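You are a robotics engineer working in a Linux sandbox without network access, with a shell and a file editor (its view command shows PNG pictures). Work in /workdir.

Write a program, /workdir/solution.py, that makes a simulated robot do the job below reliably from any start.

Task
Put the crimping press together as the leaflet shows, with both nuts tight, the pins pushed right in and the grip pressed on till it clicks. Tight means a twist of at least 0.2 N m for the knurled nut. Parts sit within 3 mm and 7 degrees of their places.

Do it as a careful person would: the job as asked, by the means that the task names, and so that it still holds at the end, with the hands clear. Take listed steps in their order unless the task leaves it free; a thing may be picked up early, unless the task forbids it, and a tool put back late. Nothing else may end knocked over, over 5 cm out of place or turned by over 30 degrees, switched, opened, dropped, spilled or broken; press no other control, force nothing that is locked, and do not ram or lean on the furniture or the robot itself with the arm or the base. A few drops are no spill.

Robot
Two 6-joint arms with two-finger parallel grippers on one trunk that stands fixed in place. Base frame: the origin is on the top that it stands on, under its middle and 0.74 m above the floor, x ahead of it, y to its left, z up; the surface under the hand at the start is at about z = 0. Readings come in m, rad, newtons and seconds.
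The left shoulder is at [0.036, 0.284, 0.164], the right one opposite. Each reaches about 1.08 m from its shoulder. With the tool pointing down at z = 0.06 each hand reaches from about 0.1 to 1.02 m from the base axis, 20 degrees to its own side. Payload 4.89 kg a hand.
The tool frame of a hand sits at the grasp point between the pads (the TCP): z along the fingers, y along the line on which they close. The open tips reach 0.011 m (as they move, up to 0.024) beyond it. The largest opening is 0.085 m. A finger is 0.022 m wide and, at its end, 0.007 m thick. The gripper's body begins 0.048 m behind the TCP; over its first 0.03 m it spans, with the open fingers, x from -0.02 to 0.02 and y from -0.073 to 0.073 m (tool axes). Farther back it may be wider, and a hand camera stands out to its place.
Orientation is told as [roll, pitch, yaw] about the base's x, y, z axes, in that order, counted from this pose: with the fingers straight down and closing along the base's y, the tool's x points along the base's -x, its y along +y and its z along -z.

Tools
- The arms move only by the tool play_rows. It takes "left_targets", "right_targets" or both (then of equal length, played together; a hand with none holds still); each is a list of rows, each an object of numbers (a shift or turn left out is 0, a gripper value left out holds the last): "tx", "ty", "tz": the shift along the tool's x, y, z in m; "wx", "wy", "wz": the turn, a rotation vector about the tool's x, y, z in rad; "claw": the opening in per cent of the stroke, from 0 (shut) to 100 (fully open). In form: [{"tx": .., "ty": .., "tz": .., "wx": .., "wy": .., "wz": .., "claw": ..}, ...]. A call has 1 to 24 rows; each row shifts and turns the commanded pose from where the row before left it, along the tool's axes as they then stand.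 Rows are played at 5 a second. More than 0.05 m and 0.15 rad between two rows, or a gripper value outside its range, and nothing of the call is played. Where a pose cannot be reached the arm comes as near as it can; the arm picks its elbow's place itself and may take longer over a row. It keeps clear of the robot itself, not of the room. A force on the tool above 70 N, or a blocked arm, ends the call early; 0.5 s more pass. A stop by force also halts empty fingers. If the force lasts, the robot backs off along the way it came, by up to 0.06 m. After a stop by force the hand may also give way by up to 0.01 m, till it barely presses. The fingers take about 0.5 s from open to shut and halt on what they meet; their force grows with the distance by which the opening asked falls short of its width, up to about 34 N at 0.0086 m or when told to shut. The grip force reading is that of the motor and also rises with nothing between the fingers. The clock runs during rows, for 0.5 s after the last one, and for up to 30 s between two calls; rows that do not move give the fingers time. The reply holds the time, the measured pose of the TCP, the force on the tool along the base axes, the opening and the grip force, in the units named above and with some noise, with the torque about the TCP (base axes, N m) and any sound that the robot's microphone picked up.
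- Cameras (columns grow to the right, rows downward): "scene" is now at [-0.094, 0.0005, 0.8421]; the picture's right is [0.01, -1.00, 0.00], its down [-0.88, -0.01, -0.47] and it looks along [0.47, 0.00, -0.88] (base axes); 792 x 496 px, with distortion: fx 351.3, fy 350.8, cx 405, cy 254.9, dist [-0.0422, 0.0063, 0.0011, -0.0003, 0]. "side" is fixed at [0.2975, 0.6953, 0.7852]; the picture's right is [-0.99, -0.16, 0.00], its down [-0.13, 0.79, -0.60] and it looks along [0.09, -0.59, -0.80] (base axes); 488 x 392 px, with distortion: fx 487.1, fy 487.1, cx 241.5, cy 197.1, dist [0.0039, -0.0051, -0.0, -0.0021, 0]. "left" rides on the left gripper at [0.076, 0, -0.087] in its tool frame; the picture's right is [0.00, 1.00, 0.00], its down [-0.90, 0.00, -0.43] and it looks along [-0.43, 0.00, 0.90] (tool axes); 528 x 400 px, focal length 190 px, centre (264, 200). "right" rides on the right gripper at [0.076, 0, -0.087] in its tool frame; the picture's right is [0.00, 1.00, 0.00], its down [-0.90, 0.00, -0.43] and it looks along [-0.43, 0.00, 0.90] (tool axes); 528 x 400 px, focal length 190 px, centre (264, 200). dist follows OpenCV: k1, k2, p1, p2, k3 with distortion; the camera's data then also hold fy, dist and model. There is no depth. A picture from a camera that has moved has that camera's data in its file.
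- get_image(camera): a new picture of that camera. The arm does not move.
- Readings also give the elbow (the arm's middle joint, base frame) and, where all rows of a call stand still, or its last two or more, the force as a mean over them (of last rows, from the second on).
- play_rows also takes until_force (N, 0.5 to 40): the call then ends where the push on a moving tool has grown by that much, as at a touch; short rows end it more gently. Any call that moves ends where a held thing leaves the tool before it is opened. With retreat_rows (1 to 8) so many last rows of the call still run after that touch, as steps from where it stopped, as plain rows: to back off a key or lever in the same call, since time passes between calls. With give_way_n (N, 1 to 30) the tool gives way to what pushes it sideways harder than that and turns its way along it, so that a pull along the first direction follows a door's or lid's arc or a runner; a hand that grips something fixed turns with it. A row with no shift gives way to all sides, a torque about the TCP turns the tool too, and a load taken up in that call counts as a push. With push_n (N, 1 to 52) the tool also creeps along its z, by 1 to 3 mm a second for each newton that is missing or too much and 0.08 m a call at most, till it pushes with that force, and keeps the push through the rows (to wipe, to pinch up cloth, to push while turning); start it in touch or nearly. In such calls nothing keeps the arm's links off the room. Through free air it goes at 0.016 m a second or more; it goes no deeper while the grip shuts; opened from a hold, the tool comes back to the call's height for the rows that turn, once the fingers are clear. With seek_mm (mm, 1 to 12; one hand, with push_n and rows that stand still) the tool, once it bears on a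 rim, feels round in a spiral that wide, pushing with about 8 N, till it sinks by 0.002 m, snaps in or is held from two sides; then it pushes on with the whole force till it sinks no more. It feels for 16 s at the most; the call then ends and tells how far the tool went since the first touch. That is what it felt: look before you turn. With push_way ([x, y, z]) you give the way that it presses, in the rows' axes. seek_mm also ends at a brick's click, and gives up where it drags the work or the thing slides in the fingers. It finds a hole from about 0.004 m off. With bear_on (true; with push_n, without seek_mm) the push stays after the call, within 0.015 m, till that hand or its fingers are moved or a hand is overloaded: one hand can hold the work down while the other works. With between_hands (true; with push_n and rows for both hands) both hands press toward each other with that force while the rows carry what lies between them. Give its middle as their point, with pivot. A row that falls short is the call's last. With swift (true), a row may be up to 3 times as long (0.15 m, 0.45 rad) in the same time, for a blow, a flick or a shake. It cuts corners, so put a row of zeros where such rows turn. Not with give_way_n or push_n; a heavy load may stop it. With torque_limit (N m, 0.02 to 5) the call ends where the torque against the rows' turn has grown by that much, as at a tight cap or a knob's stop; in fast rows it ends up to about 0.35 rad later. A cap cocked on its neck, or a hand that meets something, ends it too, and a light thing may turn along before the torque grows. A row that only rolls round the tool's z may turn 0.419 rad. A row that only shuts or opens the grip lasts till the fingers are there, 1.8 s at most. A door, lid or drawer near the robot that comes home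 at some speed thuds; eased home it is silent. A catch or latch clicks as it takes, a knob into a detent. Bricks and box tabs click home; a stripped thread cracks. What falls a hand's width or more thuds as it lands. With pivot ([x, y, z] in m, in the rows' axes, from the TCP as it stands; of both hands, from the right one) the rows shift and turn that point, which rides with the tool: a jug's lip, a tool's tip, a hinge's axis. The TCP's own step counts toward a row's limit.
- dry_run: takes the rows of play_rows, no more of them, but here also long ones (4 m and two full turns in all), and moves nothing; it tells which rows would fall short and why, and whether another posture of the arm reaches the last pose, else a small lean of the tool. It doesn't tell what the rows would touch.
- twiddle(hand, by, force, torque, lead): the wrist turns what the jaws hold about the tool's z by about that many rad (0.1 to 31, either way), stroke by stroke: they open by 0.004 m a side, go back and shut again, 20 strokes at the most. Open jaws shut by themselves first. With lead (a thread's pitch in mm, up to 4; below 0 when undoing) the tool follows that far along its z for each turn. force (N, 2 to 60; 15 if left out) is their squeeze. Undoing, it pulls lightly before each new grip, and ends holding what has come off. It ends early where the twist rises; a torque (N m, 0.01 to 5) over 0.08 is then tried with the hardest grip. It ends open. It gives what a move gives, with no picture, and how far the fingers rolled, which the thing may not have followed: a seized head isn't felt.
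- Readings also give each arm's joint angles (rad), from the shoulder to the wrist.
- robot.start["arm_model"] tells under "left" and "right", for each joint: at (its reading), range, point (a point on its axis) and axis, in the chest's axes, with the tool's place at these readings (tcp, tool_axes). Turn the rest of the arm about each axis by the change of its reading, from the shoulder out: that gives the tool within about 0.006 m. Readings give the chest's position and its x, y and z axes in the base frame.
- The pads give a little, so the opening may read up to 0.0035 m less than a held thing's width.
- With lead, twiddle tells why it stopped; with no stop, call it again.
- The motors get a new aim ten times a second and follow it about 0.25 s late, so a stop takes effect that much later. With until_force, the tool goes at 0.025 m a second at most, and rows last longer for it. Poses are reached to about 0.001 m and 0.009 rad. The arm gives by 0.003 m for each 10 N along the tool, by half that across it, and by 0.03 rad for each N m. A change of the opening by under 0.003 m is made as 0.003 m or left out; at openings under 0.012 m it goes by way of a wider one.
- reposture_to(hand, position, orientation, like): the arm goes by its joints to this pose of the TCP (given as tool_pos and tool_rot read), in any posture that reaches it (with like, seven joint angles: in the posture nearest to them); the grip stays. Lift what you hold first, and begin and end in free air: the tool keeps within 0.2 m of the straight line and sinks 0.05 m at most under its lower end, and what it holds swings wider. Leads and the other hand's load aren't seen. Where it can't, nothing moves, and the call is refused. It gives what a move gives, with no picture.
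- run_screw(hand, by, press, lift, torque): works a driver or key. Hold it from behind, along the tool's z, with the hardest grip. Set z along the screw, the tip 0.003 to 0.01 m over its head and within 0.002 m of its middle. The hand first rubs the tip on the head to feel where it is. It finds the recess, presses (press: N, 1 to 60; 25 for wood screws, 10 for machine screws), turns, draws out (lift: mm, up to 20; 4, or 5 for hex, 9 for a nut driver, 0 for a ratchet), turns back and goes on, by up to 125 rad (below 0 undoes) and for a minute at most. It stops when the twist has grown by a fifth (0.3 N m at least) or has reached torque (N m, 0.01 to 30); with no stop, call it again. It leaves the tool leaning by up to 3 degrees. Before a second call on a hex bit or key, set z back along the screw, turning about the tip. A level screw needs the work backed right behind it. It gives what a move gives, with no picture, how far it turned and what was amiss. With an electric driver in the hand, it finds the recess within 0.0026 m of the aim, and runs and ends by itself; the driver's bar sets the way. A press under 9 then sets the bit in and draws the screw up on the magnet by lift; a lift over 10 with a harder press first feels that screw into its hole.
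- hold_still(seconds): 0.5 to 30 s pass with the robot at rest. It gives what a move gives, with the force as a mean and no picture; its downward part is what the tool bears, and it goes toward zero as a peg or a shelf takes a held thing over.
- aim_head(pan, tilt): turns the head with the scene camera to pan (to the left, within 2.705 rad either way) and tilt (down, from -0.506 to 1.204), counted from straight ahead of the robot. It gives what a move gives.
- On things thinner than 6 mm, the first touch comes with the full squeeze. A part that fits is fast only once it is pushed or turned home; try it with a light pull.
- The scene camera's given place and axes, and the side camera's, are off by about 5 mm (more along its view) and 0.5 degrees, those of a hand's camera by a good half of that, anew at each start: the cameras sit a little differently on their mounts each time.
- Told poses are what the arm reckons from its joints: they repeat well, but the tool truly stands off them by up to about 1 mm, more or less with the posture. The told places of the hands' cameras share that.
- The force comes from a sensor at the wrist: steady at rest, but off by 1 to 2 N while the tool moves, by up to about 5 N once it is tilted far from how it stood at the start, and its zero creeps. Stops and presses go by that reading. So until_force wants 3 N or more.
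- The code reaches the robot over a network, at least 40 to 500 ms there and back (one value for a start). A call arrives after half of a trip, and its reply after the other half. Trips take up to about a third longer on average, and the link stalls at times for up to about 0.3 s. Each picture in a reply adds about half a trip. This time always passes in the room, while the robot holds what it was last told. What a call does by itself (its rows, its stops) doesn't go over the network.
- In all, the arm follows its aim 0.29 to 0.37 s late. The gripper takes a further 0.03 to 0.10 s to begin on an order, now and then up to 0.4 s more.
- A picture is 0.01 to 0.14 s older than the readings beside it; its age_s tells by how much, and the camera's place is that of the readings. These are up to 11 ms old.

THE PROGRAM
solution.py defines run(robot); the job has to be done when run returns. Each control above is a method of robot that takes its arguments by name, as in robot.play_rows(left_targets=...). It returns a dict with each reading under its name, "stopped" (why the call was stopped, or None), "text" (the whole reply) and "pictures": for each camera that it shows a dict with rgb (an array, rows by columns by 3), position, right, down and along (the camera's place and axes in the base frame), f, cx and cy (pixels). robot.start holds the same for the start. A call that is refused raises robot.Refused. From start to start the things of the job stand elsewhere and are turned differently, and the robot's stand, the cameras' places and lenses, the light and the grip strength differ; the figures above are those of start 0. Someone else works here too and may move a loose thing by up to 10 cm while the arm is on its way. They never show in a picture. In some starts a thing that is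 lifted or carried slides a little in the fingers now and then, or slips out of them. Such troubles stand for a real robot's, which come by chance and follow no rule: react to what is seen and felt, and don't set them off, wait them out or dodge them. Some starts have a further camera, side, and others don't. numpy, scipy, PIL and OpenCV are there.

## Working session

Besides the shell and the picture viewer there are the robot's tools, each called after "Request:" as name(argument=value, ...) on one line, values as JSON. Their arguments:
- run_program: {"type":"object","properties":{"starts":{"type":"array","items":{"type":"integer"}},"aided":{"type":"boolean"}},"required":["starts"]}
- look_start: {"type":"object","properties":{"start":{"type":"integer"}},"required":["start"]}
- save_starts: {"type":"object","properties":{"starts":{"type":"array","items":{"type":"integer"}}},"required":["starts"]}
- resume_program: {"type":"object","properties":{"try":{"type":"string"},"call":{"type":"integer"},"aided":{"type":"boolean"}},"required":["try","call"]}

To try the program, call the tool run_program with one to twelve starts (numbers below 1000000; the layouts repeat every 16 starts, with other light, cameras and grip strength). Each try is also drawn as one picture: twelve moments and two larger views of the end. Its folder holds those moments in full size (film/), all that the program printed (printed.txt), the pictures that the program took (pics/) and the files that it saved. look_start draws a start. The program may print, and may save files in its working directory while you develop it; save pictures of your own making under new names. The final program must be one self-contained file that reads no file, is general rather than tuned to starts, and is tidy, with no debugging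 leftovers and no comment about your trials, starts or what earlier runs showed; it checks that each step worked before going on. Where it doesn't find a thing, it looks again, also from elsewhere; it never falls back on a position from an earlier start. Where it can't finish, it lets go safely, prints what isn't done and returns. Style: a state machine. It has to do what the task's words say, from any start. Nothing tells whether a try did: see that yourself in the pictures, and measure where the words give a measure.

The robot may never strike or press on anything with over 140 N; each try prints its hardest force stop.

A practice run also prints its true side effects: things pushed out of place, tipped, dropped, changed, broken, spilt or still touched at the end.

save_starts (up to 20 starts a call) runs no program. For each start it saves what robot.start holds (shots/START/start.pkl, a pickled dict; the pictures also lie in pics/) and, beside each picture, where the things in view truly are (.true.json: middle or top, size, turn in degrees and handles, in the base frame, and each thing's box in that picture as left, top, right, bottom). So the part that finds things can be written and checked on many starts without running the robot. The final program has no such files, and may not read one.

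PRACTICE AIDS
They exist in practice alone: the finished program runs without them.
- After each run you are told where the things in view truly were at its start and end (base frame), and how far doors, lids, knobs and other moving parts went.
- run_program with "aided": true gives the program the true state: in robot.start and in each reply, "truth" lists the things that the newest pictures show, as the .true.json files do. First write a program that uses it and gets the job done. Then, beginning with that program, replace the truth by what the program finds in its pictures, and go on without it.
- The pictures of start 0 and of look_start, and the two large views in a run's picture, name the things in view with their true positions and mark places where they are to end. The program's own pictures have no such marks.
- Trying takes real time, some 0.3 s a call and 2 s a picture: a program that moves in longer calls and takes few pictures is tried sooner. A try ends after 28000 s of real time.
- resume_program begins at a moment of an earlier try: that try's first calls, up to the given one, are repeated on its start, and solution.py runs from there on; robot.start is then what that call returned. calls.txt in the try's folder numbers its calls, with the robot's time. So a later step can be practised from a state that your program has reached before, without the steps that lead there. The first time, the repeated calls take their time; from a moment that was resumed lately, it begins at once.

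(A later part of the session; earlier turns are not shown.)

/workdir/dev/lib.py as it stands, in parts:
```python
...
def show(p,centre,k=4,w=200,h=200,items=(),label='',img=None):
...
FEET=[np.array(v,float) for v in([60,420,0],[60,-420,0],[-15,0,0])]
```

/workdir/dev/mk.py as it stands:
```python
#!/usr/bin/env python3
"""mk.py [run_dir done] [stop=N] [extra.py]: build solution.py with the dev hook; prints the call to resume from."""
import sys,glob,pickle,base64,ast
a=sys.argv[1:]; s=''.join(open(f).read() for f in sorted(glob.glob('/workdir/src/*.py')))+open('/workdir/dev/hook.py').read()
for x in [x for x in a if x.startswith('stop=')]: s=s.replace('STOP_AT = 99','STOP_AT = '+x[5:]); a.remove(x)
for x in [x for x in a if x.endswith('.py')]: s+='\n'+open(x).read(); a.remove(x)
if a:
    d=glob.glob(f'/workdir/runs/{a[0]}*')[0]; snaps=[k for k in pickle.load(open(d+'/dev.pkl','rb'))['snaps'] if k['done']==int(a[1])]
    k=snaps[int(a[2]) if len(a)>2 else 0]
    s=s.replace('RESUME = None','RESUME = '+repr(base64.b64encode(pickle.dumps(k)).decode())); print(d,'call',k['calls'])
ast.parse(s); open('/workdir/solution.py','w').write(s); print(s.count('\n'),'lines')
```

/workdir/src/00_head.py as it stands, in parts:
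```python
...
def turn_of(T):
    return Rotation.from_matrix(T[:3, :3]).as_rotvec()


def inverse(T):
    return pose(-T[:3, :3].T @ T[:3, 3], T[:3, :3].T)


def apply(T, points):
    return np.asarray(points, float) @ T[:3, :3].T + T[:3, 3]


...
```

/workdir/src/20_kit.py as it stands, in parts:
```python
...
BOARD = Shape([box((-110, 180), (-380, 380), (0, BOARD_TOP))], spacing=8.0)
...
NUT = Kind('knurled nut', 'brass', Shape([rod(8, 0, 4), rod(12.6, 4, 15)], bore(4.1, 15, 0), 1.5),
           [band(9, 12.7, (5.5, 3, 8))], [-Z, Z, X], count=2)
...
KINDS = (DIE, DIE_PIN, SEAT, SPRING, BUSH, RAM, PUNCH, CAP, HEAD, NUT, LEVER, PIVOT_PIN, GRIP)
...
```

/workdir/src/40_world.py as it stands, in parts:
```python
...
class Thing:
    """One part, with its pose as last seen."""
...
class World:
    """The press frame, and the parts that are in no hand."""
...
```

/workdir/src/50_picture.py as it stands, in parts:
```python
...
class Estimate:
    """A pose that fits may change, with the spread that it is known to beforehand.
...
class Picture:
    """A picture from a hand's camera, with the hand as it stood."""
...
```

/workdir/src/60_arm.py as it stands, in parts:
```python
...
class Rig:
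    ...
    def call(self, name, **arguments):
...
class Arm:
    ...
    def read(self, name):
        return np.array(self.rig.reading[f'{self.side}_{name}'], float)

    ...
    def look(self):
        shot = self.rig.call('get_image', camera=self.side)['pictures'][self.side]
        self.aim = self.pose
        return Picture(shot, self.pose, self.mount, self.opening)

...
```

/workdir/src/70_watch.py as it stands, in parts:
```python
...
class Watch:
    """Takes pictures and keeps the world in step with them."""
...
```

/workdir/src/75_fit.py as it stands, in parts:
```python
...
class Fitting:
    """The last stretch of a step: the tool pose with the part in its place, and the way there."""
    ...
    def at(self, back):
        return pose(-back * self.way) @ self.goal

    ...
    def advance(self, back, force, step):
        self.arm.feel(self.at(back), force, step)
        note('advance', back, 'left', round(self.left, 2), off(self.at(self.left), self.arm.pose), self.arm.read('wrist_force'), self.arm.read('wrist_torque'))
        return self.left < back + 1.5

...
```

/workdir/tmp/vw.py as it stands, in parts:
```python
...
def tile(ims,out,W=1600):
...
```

```bash
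cd /workdir && cut -c1-200 runs/007_start5/printed.txt | head -110
```

```text
  [30 50s] survey [320.15  34.97  -0.38] lacks []
  [30 50s] == anvil die  left cost 2.2 hold 0.0 lean 0->0 short 0.0 [275. 204.  20.]
  [33 79s] refit 186 0.54 [0.27 1.19 0.09] 0.3
  [36 84s] grip 24.0 23.6 <[-0.47 -0.41 -0.32] [ 2 -2  0]> [-0.2  0.1  0.6] 35.1
  [39 92s] in hand 164 180 0.43 <[ 1.02 -0.02 -0.7 ] [ 0  5 -1]> <[-0.68  0.04  0.15] [  2 103  -7]>
  [39 92s] frame 0.29 [0.66 0.03 0.21] [-0.71 -0.49 -0.15]
  [41 95s] touch <[-0.02  0.2   0.33] [2 4 4]> [-0.1 -0.9  0.6]
  [43 97s] advance 36 left 35.77 <[-0.    0.2  -0.41] [-2 -3 -4]> [-0.1 -0.3 -1.1] [ 0.02 -0.01  0.01]
  [44 100s] advance 4.0 left 4.17 <[-0.   -0.2  -0.17] [ 0 -1 -6]> [-0.8 -0.3 -3.5] [-0.04  0.    0.  ]
  [45 102s] advance -5.4 left -0.43 <[-0.   -0.   -0.07] [-2  4 -1]> [-1.   0.  -3.1] [-0.04 -0.01 -0.02]
  [48 105s] check 0.0 <[-0.78 -0.04  0.95] [-1 -8  1]> [146.38   0.54]
the anvil die is in
  [48 105s] == die pin  left cost 3.9 hold 1.4 lean 0->0 short 0.0 [464. 215.  56.]
  [50 110s] refit 54 0.51 [-0.4  -0.06 -0.07] 0.1
  [53 115s] grip 13.7 14 <[-0.28 -0.02  0.05] [-5  1  2]> [ 0.  -0.5  0.7] 35.0
  [56 120s] in hand 80 82 0.59 <[ 0.61  0.02 -0.12] [ 0 -7  0]> <[ 1.23  0.02 -0.04] [  1 -34   0]>
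  [56 120s] frame 0.24 [0.36 0.2  0.08] [-1.84 -3.51  0.26]
  [58 123s] advance 18 left 18.14 <[-0.78 -0.12 -0.01] [-3  2 -5]> [-0.1 -0.2  0. ] [ 0.01 -0.02  0.02]
  [59 125s] advance 11 left 11.24 <[-0.65  0.09 -0.  ] [-3  2 -5]> [ 0.  -0.3  0.1] [0.04 0.   0.02]
  [60 126s] advance 4.0 left 4.14 <[-0.82 -0.29 -0.01] [-3  2 -5]> [-0.2 -0.3  0. ] [ 0.03 -0.03  0.  ]
  [61 129s] advance -11.0 left -1.36 <[-0.6  -0.68 -0.  ] [-3 -1 -5]> [-0.3 -0.1 -0.1] [-0.01 -0.04  0.01]
  [64 133s] check 1.0 <[-0.25 -0.27  0.72] [-1 -7  0]> [63.46  0.56]
the die pin is in
  [64 133s] == spring seat  left cost 5.4 hold 0.0 lean 0->0 short 54.0 [211.   8.  15.]
  [66 139s] refit 94 0.49 [ 0.18  0.29 -0.18] 0.0
  [69 144s] grip 23.6 24 <[-0.27 -0.12  0.07] [-1  4  0]> [ 0.1 -0.3  0.4] 34.6
  [72 149s] in hand 133 141 0.53 <[-0.94 -0.03  0.93] [0 4 0]> <[-1.96 -0.03  2.22] [ 0 26  0]>
  [72 149s] frame 0.32 [ 0.07 -0.24 -0.73] [-0.9  -0.15  1.87]
  [74 152s] advance 127.0 left 127.3 <[-0.02  0.19  0.  ] [-2  2 -3]> [-0.3 -0.3  0.5] [ 0.04 -0.03  0.02]
  [75 153s] advance 120.0 left 119.7 <[-0.21 -0.1   0.  ] [-2  2 -3]> [-0.2 -0.6  0.6] [ 0.08 -0.02  0.01]
  [76 155s] advance 96.0 left 95.8 <[-0.09  0.14  0.  ] [-2  2 -3]> [-0.1 -0.1  0.2] [0.   0.   0.02]
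  [77 157s] advance 89.0 left 89.8 <[-0.59 -0.05  0.  ] [-2  1 -3]> [0.5 0.  3.1] [ 0.02 -0.09 -0.02]
  [78 158s] advance 54.0 left 75.6 <[-1.18  0.17  0.  ] [-2  4 -3]> [ 0.8 -0.1 -0.6] [-0.06 -0.07  0.01]
  [79 168s] seek clock: 167.7
left_tool_pos: [0.3203, 0.1114, 0.1069]
left_tool_rot: [0.0, -0.005, -0.002]
left_wrist_force: [-0.1, -0.8, 0.3]
left_mean force: [1.93, 1.55, 3.97]
left_wrist_torque: [-0.04, -0.04, 0.01]
left_opening: 0.0236
left_grasp_force: 35.0
left_joint angles: [0.534, -0.072, 0.0, 2.299, 2.231,  <[-1.16  0.51  0.  ] [-2 -1  4]>
  [80 169s] advance 54.0 left 53.9 <[-0.   -0.11  0.  ] [-4 -1  4]> [ 0.  -0.2 -0.4] [-0.01 -0.01 -0.01]
  [83 172s] check 1.0 <[-0.14  0.52 -0.84] [0 0 0]> [28.45  0.25]
the spring seat is in
  [83 172s] == spring seat  left cost 5.1 hold 0.0 lean 0->0 short 54.0 [423. 300.  15.]
  [85 179s] refit -68 -0.36 [-0.52 -2.42 -0.  ] 0.0
  [85 179s] == spring seat  left cost 5.0 hold 0.0 lean 0->0 short 54.0 [384. 242.  15.]
  [87 184s] refit 12 0.06 [-2.31 -4.11  0.03] 2.4
  [87 184s] == spring seat  left cost 5.0 hold 0.0 lean 0->0 short 54.0 [377. 233.  15.]
  [89 188s] refit 105 0.55 [-0.05 -0.27 -0.19] 2.3
  [92 193s] grip 24.0 24 <[-0.4  -0.17  0.4 ] [-1 -9  3]> [ 0.1 -0.7  0. ] 34.3
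  [95 198s] in hand 142 151 0.56 <[ 0.42  0.05 -0.55] [ 0 -6  0]> <[ 1.49  0.   -1.43] [ -2 -60   0]>
  [95 198s] frame 0.35 [ 0.18  0.08 -1.03] [ 3.56 -1.68  1.35]
  [97 201s] advance 127.0 left 127.08 <[-0.29  0.43 -0.  ] [ 3 -6  3]> [ 0.1 -0.3 -0.2] [0.02 0.02 0.02]
  [98 203s] advance 120.0 left 120.38 <[-0.38  0.11 -0.  ] [ 1 -6  3]> [ 0.2 -0.7  0.2] [0.08 0.02 0.  ]
  [99 205s] advance 96.0 left 95.98 <[-0.32  0.24 -0.  ] [ 1 -6  3]> [-0.4  0.1  0.2] [-0.02 -0.05  0.01]
  [100 206s] advance 89.0 left 90.08 <[-0.51  0.02 -0.  ] [ 1 -8  3]> [ 0.4 -0.1  2.7] [ 0.07 -0.14  0.  ]
  [101 209s] advance 54.0 left 59.58 <[-0.74  0.03 -0.  ] [ 1 -6  3]> [ 1.2 -0.2 -0.8] [ 0.05  0.01 -0.01]
  [102 215s] seek clock: 214.6
left_tool_pos: [0.3208, -0.0406, 0.1069]
left_tool_rot: [0.003, -0.009, -0.003]
left_wrist_force: [0.3, -1.3, 1.3]
left_mean force: [2.12, 1.14, 5.62]
left_wrist_torque: [0.05, 0.06, 0.01]
left_opening: 0.024
left_grasp_force: 34.5
left_joint angles: [0.805, 0.223, 0.0, 1.974, 2.201, 1. <[-0.92  0.6  -0.01] [  0 -13   4]>
  [103 216s] advance 54.0 left 54.38 <[ 0.09 -0.38  0.  ] [ 1 -4  4]> [-0.1 -0.2 -0.3] [ 0.   -0.05 -0.01]
  [106 220s] check 3.0 <[-0.17  0.06  2.86] [1 0 0]> [41.84  0.34]
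the spring seat is in
  [106 220s] == return spring  left cost 2.8 hold 0.0 lean 0->0 short 17.0 [228. 135.  28.]
  [108 225s] refit 114 0.58 [ 0.71 -0.21  0.04] 2.2
  [111 230s] grip 21.6 21.0 <[-1.05 -0.36  0.41] [-1 -5  2]> [-0.3 -0.4  0. ] 35.0
  [114 235s] in hand 139 174 0.5 <[-0.47 -0.09 -0.47] [-1  2  0]> <[-1.46 -0.23  3.04] [ -8 -75  -1]>
  [114 235s] frame 0.32 [ 0.73 -0.45 -1.53] [-1.42 -4.8  -2.12]
  [116 238s] advance 115.0 left 115.53 <[ 0.44  0.38 -0.  ] [ 2 -5  1]> [-0.4 -0.3  0. ] [ 0.03 -0.04 -0.01]
  [117 239s] advance 108.0 left 107.92 <[0.08 0.29 0.  ] [ 2 -5  1]> [-0.3 -0.4  0. ] [ 0.04 -0.03  0.03]
  [118 241s] advance 84.0 left 84.12 <[ 0.31 -0.26 -0.  ] [ 2 -5  1]> [ 0.1 -0.3  0.2] [0.02 0.   0.02]
  [119 242s] advance 77.0 left 76.62 <[-0.05 -0.24 -0.  ] [ 2 -5  1]> [-0.1 -0.3  0.4] [ 0.07 -0.05  0.03]
  [120 246s] advance 17.0 left 16.52 <[ 0.08 -0.02 -0.  ] [ 2 -5  1]> [-0.1 -0.2  0. ] [ 0.   -0.02  0.01]
  [123 249s] check -3.0 <[-0.23 -0.13 -2.92] [0 1 0]> [54.14  0.42]
the return spring is in
  [123 249s] == return spring  left cost 3.1 hold 0.0 lean 0->0 short 17.0 [235.  55.  29.]
  [125 255s] refit 128 0.65 [ 0.09  0.16 -0.01] 1.5
  [128 260s] grip 21.1 21.0 <[-0.03 -0.28 -0.21] [-2  1 -1]> [ 0.1 -0.4  0.9] 34.9
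  [131 265s] in hand 164 171 0.59 <[ 0.69  0.   -0.71] [  0 -18   0]> <[ 1.59  0.03 -1.53] [  1 -30   0]>
  [131 265s] frame 0.38 [-0.08  0.05 -0.57] [ 1.99  0.01 -0.6 ]
  [133 268s] advance 115.0 left 114.72 <[-0.13  0.49 -0.  ] [ 0 -2 -3]> [-0.2 -0.1 -0.2] [-0.01 -0.02  0.01]
  [134 269s] advance 108.0 left 107.72 <[-0.42  0.48 -0.01] [ 0 -2 -3]> [-0.1 -0.2  0. ] [ 0.01 -0.01  0.04]
  [135 271s] advance 84.0 left 83.62 <[-0.51  0.45 -0.01] [ 0 -2 -3]> [-0.4 -0.2  0.2] [ 0.01 -0.07  0.02]
  [136 273s] advance 77.0 left 76.42 <[-0.5   0.34 -0.01] [ 0 -2 -3]> [-0.2 -0.3  0.2] [ 0.02 -0.02  0.  ]
  [137 276s] advance 17.0 left 16.42 <[-0.57  0.16 -0.01] [ 0 -2 -3]> [ 0.1 -0.2  0.1] [-0.01  0.02  0.  ]
  [140 280s] check 0.0 <[-0.48  0.2  -0.09] [ 6 11  0]> [68.64  0.45]
the return spring is in
  [140 280s] == guide bush  left cost 2.0 hold 0.0 lean 0->0 short 0.0 [389. 180.  19.]
  [142 284s] refit 143 0.45 [ 0.57  0.02 -0.14] 0.7
  [145 289s] grip 18.7 19.0 <[ 0.15 -0.45  0.34] [ 3 -2 -2]> [-0.2 -0.6  0.5] 35.0
  [148 294s] in hand 169 171 0.5 <[ 0.41 -0.   -0.23] [ 0 -2  0]> <[ 1.18 -0.01 -1.44] [ 0 -5  0]>
  [148 294s] frame 0.32 [ 0.18 -0.12 -1.3 ] [-1.49  1.14 -0.52]
  [150 297s] advance 75.0 left 75.55 <[-0.1   0.07 -0.  ] [-2 -1 -4]> [-0.2 -0.1 -0.3] [ 0.   -0.03  0.02]
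  [151 298s] advance 68.0 left 68.35 <[-0.3  -0.01 -0.  ] [-2 -1 -4]> [-0.2 -0.3  0. ] [ 0.02 -0.01  0.01]
  [152 300s] advance 44.0 left 44.35 <[-0.01  0.24  0.  ] [-2 -1 -4]> [ 0.1 -0.1  0.4] [-0.01  0.01  0.01]
  [153 302s] advance 37.0 left 38.46 <[-0.22  0.45 -0.  ] [ 0 -3 -4]> [ 1.  -0.8  3.1] [-0.03 -0.06  0.02]
  [154 304s] advance 4.0 left 4.45 <[-0.14  0.13 -0.  ] [-2 -5 -3]> [3.4 1.2 1. ] [ 0.   -0.04  0.  ]
  [155 306s] advance -5.4 left 0.55 <[-0.34  0.13 -0.  ] [-2 -1 -3]> [ 0.9 -0.5  0.8] [ 0.05 -0.08  0.  ]
  [158 309s] check 0.0 <[-0.17  0.26  0.56] [ 4 -5  0]> [91.38  0.35]
the guide bush is in
  [158 309s] == guide bush  left cost 2.5 hold 0.0 lean 0->0 short 0.0 [492. 168.  19.]
  [160 313s] refit 149 0.47 [ 0.13  0.03 -0.06] 0.5
```

View /workdir/runs/007_start5/film.png

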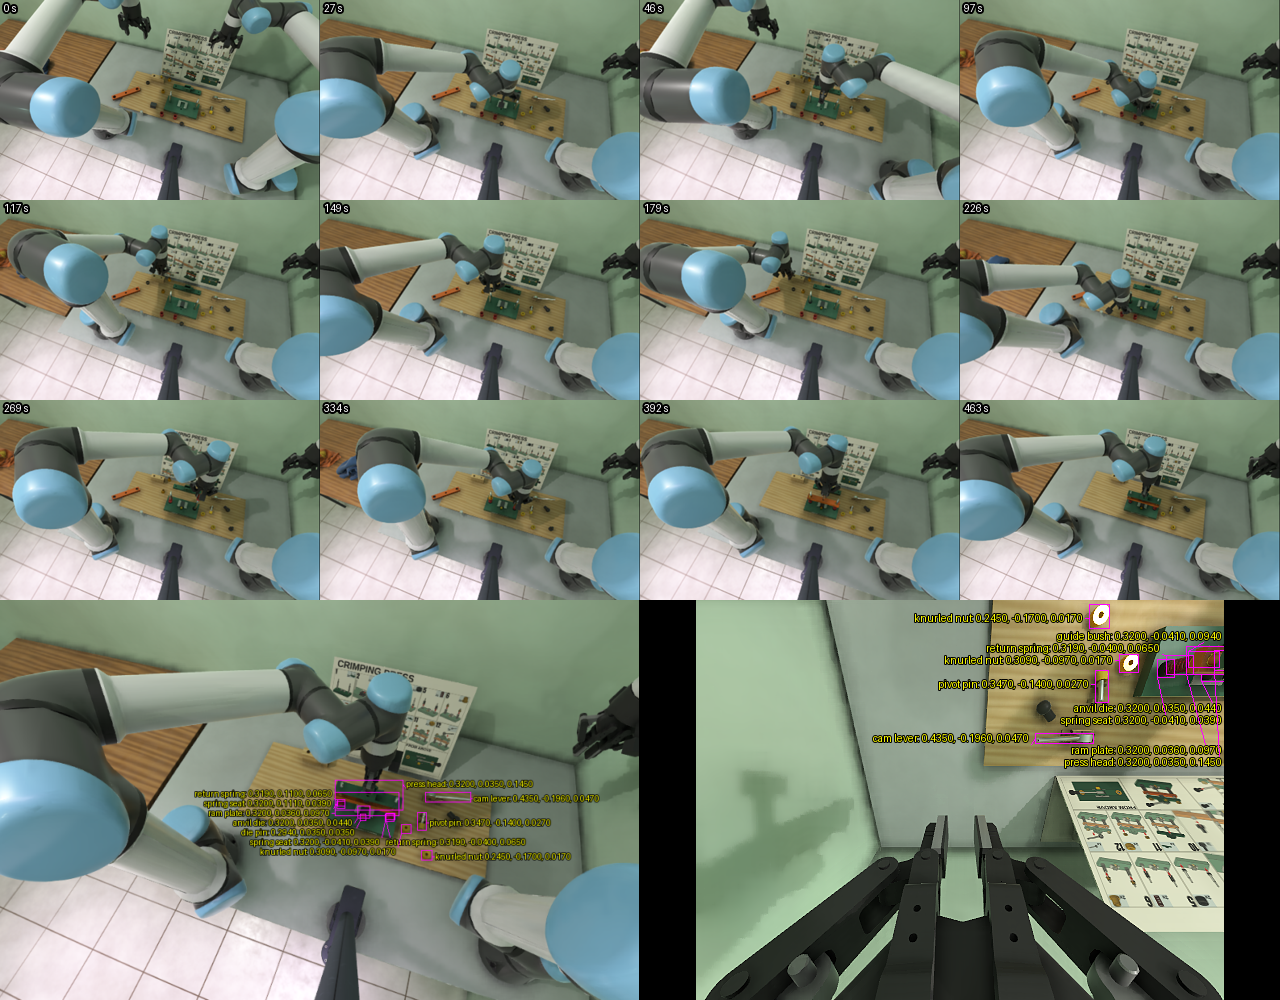

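```bash
cd /workdir && cat >> dev/lib.py <<'EOF'
def note(*a): print('   ',*a)
def off(A,B):
    D=inverse(A)@B
    return f'<{D[:3,3]} {(turn_of(D)*1000).round().astype(int)}>'
class Rec:
    """One recorded look: picture, world, held part."""
    def __init__(s,d,l):
        s.d,s.l,s.call,s.state,s.side,s.done=d,l,l['calls'],l['state'],l['side'],l['done']; s.i=['left','right'].index(s.side)
        s.held=l['held'][s.i]; s.name=f"{os.path.basename(d)[:3]}s{d.split('start')[1]}c{s.call}"
    @functools.cached_property
    def world(s):
        w=World(s.l['frame'],FEET)
        for k,T,flat,fitted in s.l['things']: w.things.append(Thing(KINDS[k],T,flat)); w.things[-1].fitted=fitted
        return w
    @functools.cached_property
    def picture(s):
        f=s.l.get('file') or f'{s.call+1:03d}_{s.side}'; f=f'{s.d}/pics/{f}'
        shot=dict(rgb=cv2.imread(f+'.png')[:,:,::-1].copy(),**{k:s.l[k] for k in('f','cx','cy')}) if 'f' in s.l else None
        if shot is None:
            j=json.load(open(f+'.json')); shot=dict(rgb=cv2.imread(f+'.png')[:,:,::-1].copy(),f=j['f'],cx=j['cx'],cy=j['cy'])
        p=Picture(shot,s.l['tool'],Estimate(s.l['mounts'][s.i],(3,3,3,.006,.006,.006)),s.l['opening']); p.wood=[(BOARD,s.l['frame'])]; p.name=s.name
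        return p
    @property
    def arm(s):
        import types
        return types.SimpleNamespace(held=Thing(KINDS[s.held[0]],np.eye(4)),held_at=s.held[1],opening=s.l['opening'],pose=s.l['tool'])
    @property
    def watch(s):
        import types
        return Watch(types.SimpleNamespace(world=s.world))
def recs(pat,state=None):
    return [Rec(d,l) for d in sorted(glob.glob(f'/workdir/runs/{pat}*')) if os.path.exists(d+'/dev.pkl') for l in pickle.load(open(d+'/dev.pkl','rb'))['looks'] if state in(None,l['state'])]
def calls(pat): return pickle.load(open(glob.glob(f'/workdir/runs/{pat}*')[0]+'/dev.pkl','rb'))['log']
EOF
ls runs/007_start5/pics | tail -8; cat runs/007_start5/pics/040_left.json | head -c 900; echo; sed -n 1,30p tmp/vw.py | grep -A8 "def tile"; python3 - <<'EOF'
exec(open('/workdir/dev/lib.py').read())
for c in calls('007_start5'):
    if c[0] in (41,45,61,78,79,102): print(c[0],c[1],c[2]); print('   ',[l for l in c[3].split('\n') if not l.startswith(('right_','chest','head','left_joint','left_elbow'))])
EOF
```

```text
264_right.json
264_right.png
268_left.json
268_left.png
274_left.json
274_left.png
283_left.json
283_left.png

41 play_rows {'until_force': 3.0}
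    ['clock: 95.2', 'left_tool_pos: [0.2811, 0.0353, 0.0676]', 'left_tool_rot: [-0.004, -0.002, -0.003]', 'left_wrist_force: [-0.1, -0.9, 0.6]', 'left_wrist_torque: [0.08, -0.02, 0.02]', 'left_opening: 0.024', 'left_grasp_force: 34.8', "left joints allow a turn about the tool's z of: [3.665, -2.269]", "stopped in row 7 (left hand): the force on the tool changed by as much as was asked; the commanded pose now lies on the row's line, as far along as the tool got"]
45 play_rows {'until_force': 6.0}
    ['clock: 101.6', 'left_tool_pos: [0.3205, 0.0351, 0.0681]', 'left_tool_rot: [0.0, -0.002, 0.002]', 'left_wrist_force: [-1.0, 0.0, -3.1]', 'left_wrist_torque: [-0.04, -0.01, -0.02]', 'left_opening: 0.024', 'left_grasp_force: 34.4', "left joints allow a turn about the tool's z of: [3.665, -2.269]", "stopped in row 7 (left hand): the force on the tool changed by as much as was asked; the commanded pose now lies on the row's line, as far along as the tool got"]
61 play_rows {'until_force': 20}
    ['clock: 129.2', 'left_tool_pos: [0.2891, 0.0346, 0.0607]', 'left_tool_rot: [0.0, 0.002, 0.005]', 'left_wrist_force: [-0.3, -0.1, -0.1]', 'left_wrist_torque: [-0.01, -0.04, 0.01]', 'left_opening: 0.0137', 'left_grasp_force: 35.3', "left joints allow a turn about the tool's z of: [3.665, -2.269]", "stopped in row 11 (left hand): the force on the tool changed by as much as was asked; the commanded pose now lies on the row's line, as far along as the tool got"]
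78 play_rows {'until_force': 6.0}
    ['clock: 158.3', 'left_tool_pos: [0.3203, 0.1111, 0.1341]', 'left_tool_rot: [0.0, 0.0, 0.005]', 'left_wrist_force: [0.8, -0.1, -0.6]', 'left_wrist_torque: [-0.06, -0.07, 0.01]', 'left_opening: 0.0236', 'left_grasp_force: 34.9', "left joints allow a turn about the tool's z of: [3.491, -2.443]", "stopped in row 5 (left hand): the force on the tool changed by as much as was asked; the commanded pose now lies on the row's line, as far along as the tool got"]
79 play_rows {'push_n': 10.0, 'seek_mm': 4, 'push_way': [-0.0007, -0.0016, 1.0]}
    ['clock: 167.7', 'left_tool_pos: [0.3203, 0.1114, 0.1069]', 'left_tool_rot: [0.0, -0.005, -0.002]', 'left_wrist_force: [-0.1, -0.8, 0.3]', 'left_mean force: [1.93, 1.55, 3.97]', 'left_wrist_torque: [-0.04, -0.04, 0.01]', 'left_opening: 0.0236', 'left_grasp_force: 35.0', "left joints allow a turn about the tool's z of: [3.491, -2.443]", 'the left tool went since the first touch: [0.0001, 0.0005, 0.0]', 'stopped in row 2 (left hand): it sank and bears again, or is held from two sides; the commanded pose is now the measured one']
102 play_rows {'push_n': 10.0, 'seek_mm': 4, 'push_way': [-0.0003, 0.0009, 1.0]}
    ['clock: 214.6', 'left_tool_pos: [0.3208, -0.0406, 0.1069]', 'left_tool_rot: [0.003, -0.009, -0.003]', 'left_wrist_force: [0.3, -1.3, 1.3]', 'left_mean force: [2.12, 1.14, 5.62]', 'left_wrist_torque: [0.05, 0.06, 0.01]', 'left_opening: 0.024', 'left_grasp_force: 34.5', "left joints allow a turn about the tool's z of: [3.84, -2.269]", 'the left tool went since the first touch: [0.0002, 0.0005, 0.0]', 'stopped in row 2 (left hand): it sank and bears again, or is held from two sides; the commanded pose is now the measured one']cat: runs/007_start5/pics/040_left.json: No such file or directory
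```

```bash
cd /workdir && cat runs/007_start5/pics/283_left.json | head -c 700; echo; grep -A8 "def tile" tmp/vw.py; python3 - <<'EOF'
p='/workdir/dev/lib.py'; s=open(p).read()
s=s.replace("f=s.l.get('file') or f'{s.call+1:03d}_{s.side}'; f=f'{s.d}/pics/{f}'","f=s.l['file']")
s=s.replace("""    return [Rec(d,l) for d in sorted(glob.glob(f'/workdir/runs/{pat}*')) if os.path.exists(d+'/dev.pkl') for l in pickle.load(open(d+'/dev.pkl','rb'))['looks'] if state in(None,l['state'])]""",
"""    out=[]
    for d in sorted(glob.glob(f'/workdir/runs/{pat}' if 'start' in pat else f'/workdir/runs/{pat}*')):
        if not os.path.exists(d+'/dev.pkl'): continue
        ls=pickle.load(open(d+'/dev.pkl','rb'))['looks']
        fs=sorted((f[:-4] for f in glob.glob(d+'/pics/*.png') if f.endswith(('_left.png','_right.png'))),key=lambda f:int(os.path.basename(f).split('_')[0]))
        for l,f in zip(ls,fs[-len(ls):]):
            assert f.endswith(l['side']); l['file']=f
        out+=[Rec(d,l) for l in ls if state in(None,l['state'])]
    return out""")
s=s.replace("def calls(pat): return pickle.load(open(glob.glob(f'/workdir/runs/{pat}*')[0]","def calls(pat): return pickle.load(open(glob.glob(f'/workdir/runs/{pat}')[0]")
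open(p,'w').write(s)
EOF
```

```text
{"position": [0.3206, 0.1123, 0.2887], "right": [1.0, 0.0018, 0.0024], "down": [0.0005, -0.8964, 0.4433], "along": [0.0029, -0.4433, -0.8964], "f": 190.0, "cx": 264.0, "cy": 200.0, "age_s": 0.09}
def tile(ims,out,W=1600):
    x=y=h=0;pos=[]
    for im in ims:
        if x+im.shape[1]>W: x=0;y+=h;h=0
        pos.append((x,y));x+=im.shape[1];h=max(h,im.shape[0])
    c=np.zeros((y+h,max(p[0]+im.shape[1] for p,im in zip(pos,ims)),3),np.uint8)
    for (x,y),im in zip(pos,ims): c[y:y+im.shape[0],x:x+im.shape[1]]=im
    cv2.imwrite(out,c)
```

```bash
cd /workdir && cat > tmp/v1.py <<'EOF'
exec(open('dev/lib.py').read())
# in-hand crops: v1.py pattern [kind names]
ims=[]
for r in recs(sys.argv[1],'align'):
    if not r.held: continue
    kind=KINDS[r.held[0]]
    if len(sys.argv)>2 and not any(a in kind.name for a in sys.argv[2:]): continue
    T=r.picture.tool@r.held[1]; c=apply(T,kind.shape.middle)
    k=5 if kind.shape.radius<30 else 1.5
    ims+=[show(r.picture,c,k,320,320,label=r.name+' '+kind.name),show(r.picture,c,k,320,320,[(kind.shape,T)])]
tile(ims,'tmp/a.png',1920 if len(ims)>8 else 1280)
EOF
python3 tmp/v1.py 007 die seat punch cap
```

```text
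(no output)
```

View /workdir/tmp/a.png

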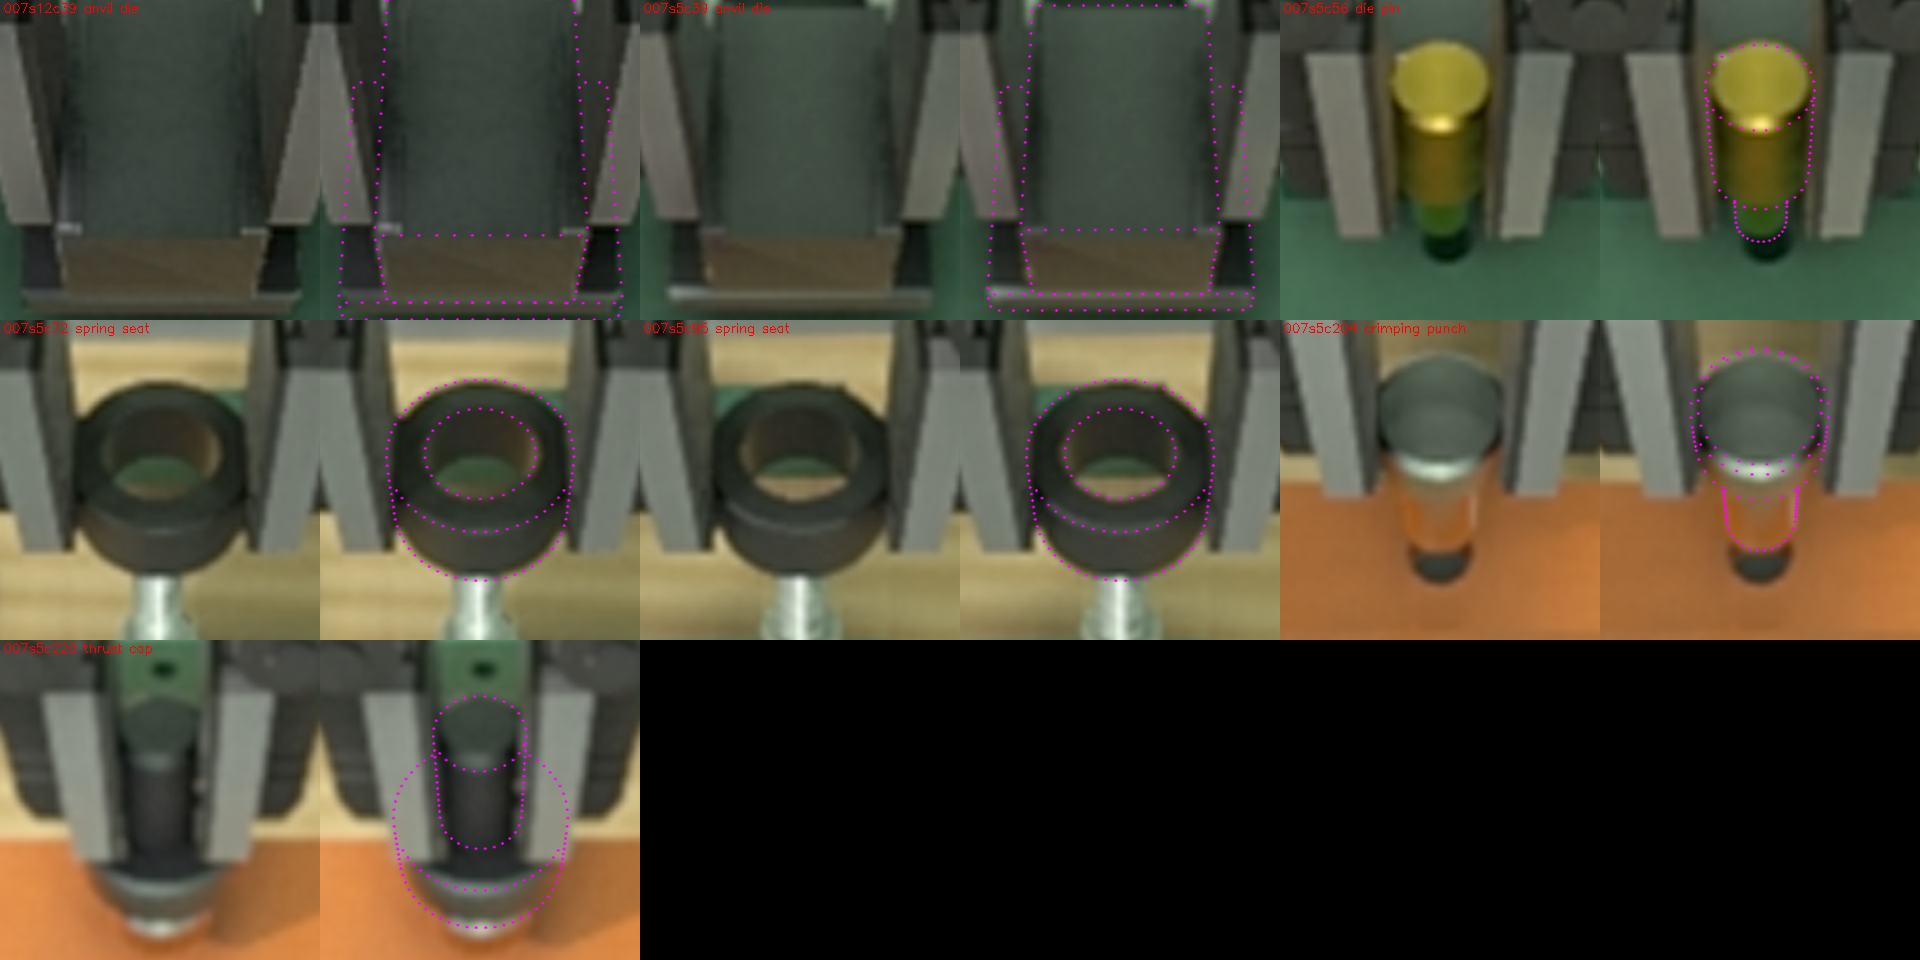

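```bash
cd /workdir && cat > dev/e6.py <<'EOF'
def brief(r): return [l for l in r['text'].split('\n') if not l.startswith(('left_', 'right_', 'chest', 'head', 'left j', 'right j'))]
def tr(r, name): return [(t['centre'], t['yaw'], t['tilt']) for t in r.get('truth', []) if name in t['name'] and t['centre'][2] > 0.1]
_put = Fitting.put
def put(self):
    if self.step.kind is not NUT: return _put(self)
    arm = self.arm
    self.advance(self.step.run + 2, 4.0, 4)
    self.advance(0, 4.0, 1.5)
    for k in range(6):
        r = arm.rig.call('twiddle', hand=arm.side, by=15.0 if k < 1 else 31.0, force=15, torque=0.35, lead=1.25)
        arm.aim = arm.pose
        note('twiddle left', round(self.left, 2), off(self.at(self.left), arm.pose), arm.opening, arm.read('wrist_force'), brief(r))
        arm.look(); note(tr(arm.rig.reading, 'nut'))
        if 'tight' in r['text'] or 'twist' in r['text']: break
Fitting.put = put
EOF
dev/mk.py 007_start5 12 stop=13 dev/e6.py
```

```text
/workdir/runs/007_start5 call 245
1747 lines
```

Request:
resume_program(try="007_start5", call=245, aided=true)

```text
start 5: the program ran to its end; ended at 683 s after 21 calls; force stops 0; side effects: none; picture: runs/008_start5/film.png
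truly, at the start (base frame, m): anvil die middle [0.275, 0.205, 0.02], turned -179.0 degrees; die pin middle [0.463, 0.215, 0.057], turned -90.0 degrees; spring seat middle [0.211, 0.008, 0.015], turned 168.0 degrees; return spring middle [0.235, 0.055, 0.029], turned 1.0 degrees; guide bush middle [0.491, 0.168, 0.019], turned 37.0 degrees; spring seat middle [0.423, 0.3, 0.015], turned 160.0 degrees; return spring middle [0.228, 0.135, 0.029], turned 123.0 degrees; guide bush middle [0.389, 0.18, 0.019], turned 42.0 degrees; ram plate middle [0.3, 0.403, 0.017], turned -49.0 degrees; crimping punch middle [0.199, 0.251, 0.025], turned 69.0 degrees; thrust cap middle [0.27, -0.272, 0.025], turned 25.0 degrees; press head middle [0.45, 0.035, 0.029], turned -90.0 degrees; cam lever middle [0.435, -0.196, 0.047], turned -90.0 degrees; pivot pin middle [0.35, -0.14, 0.025], turned -90.0 degrees; knurled nut middle [0.309, -0.097, 0.017], turned 107.0 degrees; knurled nut middle [0.245, -0.17, 0.017], turned 145.0 degrees
truly, at the end (base frame, m): anvil die middle [0.32, 0.035, 0.044], turned -90.0 degrees; die pin middle [0.294, 0.035, 0.035], turned -77.0 degrees; spring seat middle [0.319, 0.111, 0.039], turned -174.0 degrees; return spring middle [0.319, -0.04, 0.065], turned 37.0 degrees; guide bush middle [0.32, -0.041, 0.094], turned 56.0 degrees; spring seat middle [0.32, -0.041, 0.039], turned 171.0 degrees; return spring middle [0.319, 0.111, 0.065], turned 145.0 degrees; guide bush middle [0.319, 0.111, 0.094], turned 61.0 degrees; ram plate middle [0.319, 0.036, 0.097], turned -90.0 degrees; crimping punch middle [0.319, 0.035, 0.089], turned 126.0 degrees; thrust cap middle [0.319, 0.035, 0.124], turned 12.0 degrees; press head middle [0.32, 0.035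, 0.145], turned -90.0 degrees; cam lever middle [0.435, -0.196, 0.047], turned -90.0 degrees; pivot pin middle [0.346, -0.14, 0.027], turned -90.0 degrees; knurled nut middle [0.319, 0.111, 0.146], turned 141.0 degrees; knurled nut middle [0.245, -0.17, 0.017], turned 145.0 degrees
  [245 463s] == knurled nut  right cost 4.5 hold 1.4 lean 0->0 short 0.0 [309. -97.  17.]
  [248 472s] refit 114 0.66 [ 0.01 -0.56 -0.16] 2.0
  [251 477s] grip 25.2 25.4 <[-0.07  0.53  0.16] [3 7 0]> [-0.2 -0.1  1.6] 34.1
  [254 483s] in hand 136 150 0.61 <[ 0.4  -0.03 -0.56] [0 6 0]> <[ 0.56  0.   -1.48] [ 1 54  0]>
  [254 483s] frame 0.3 [ 0.52 -0.75 -0.12] [ 0.78 -2.6   1.17]
  [256 486s] advance 19.0 left 18.69 <[ 0.26  0.25 -0.  ] [ 3  0 -4]> [-0.9 -0.4  0.1] [ 0.05 -0.13  0.03]
  [257 489s] advance 0 left 7.09 <[-0.2   0.85  0.  ] [ 3  0 -4]> [-0.8  0.7  0.6] [-0.08 -0.12  0.03]
  [258 553s] twiddle left 3.8 <[ 5.21  1.55 -0.03] [   9    0 -718]> 38.4 [-0.1 -0.4  0.3] ['clock: 552.8', 'fingers rolled: 14.992', 'strokes: 7']
  [259 553s] [([0.32, 0.111, 0.151], 26.0, 0)]
  [260 620s] twiddle left 0.31 <[ 6.22  0.76 -0.04] [  -7   -5 1724]> 38.4 [-0.5 -0.2  0.5] ['clock: 619.6', 'fingers rolled: 18.151', 'strokes: 7']
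  [261 620s] [([0.319, 0.111, 0.147], 67.0, 0)]
  [262 679s] twiddle left -3.39 <[ 6.53  0.86 -0.04] [  -5    1 3117]> 38.4 [-0.9 -0.8  0.3] ['clock: 678.9', 'fingers rolled: 7.348', 'strokes: 7', 'stopped: the twist at the wrist rose to the torque asked for']
  [263 679s] [([0.319, 0.111, 0.146], 141.0, 0)]
  [266 682s] check 1.0 <[0.31 0.27 0.97] [1 2 0]> [108.41   0.59]
the knurled nut is in
clock 682.5 real 918 cpu 7
```

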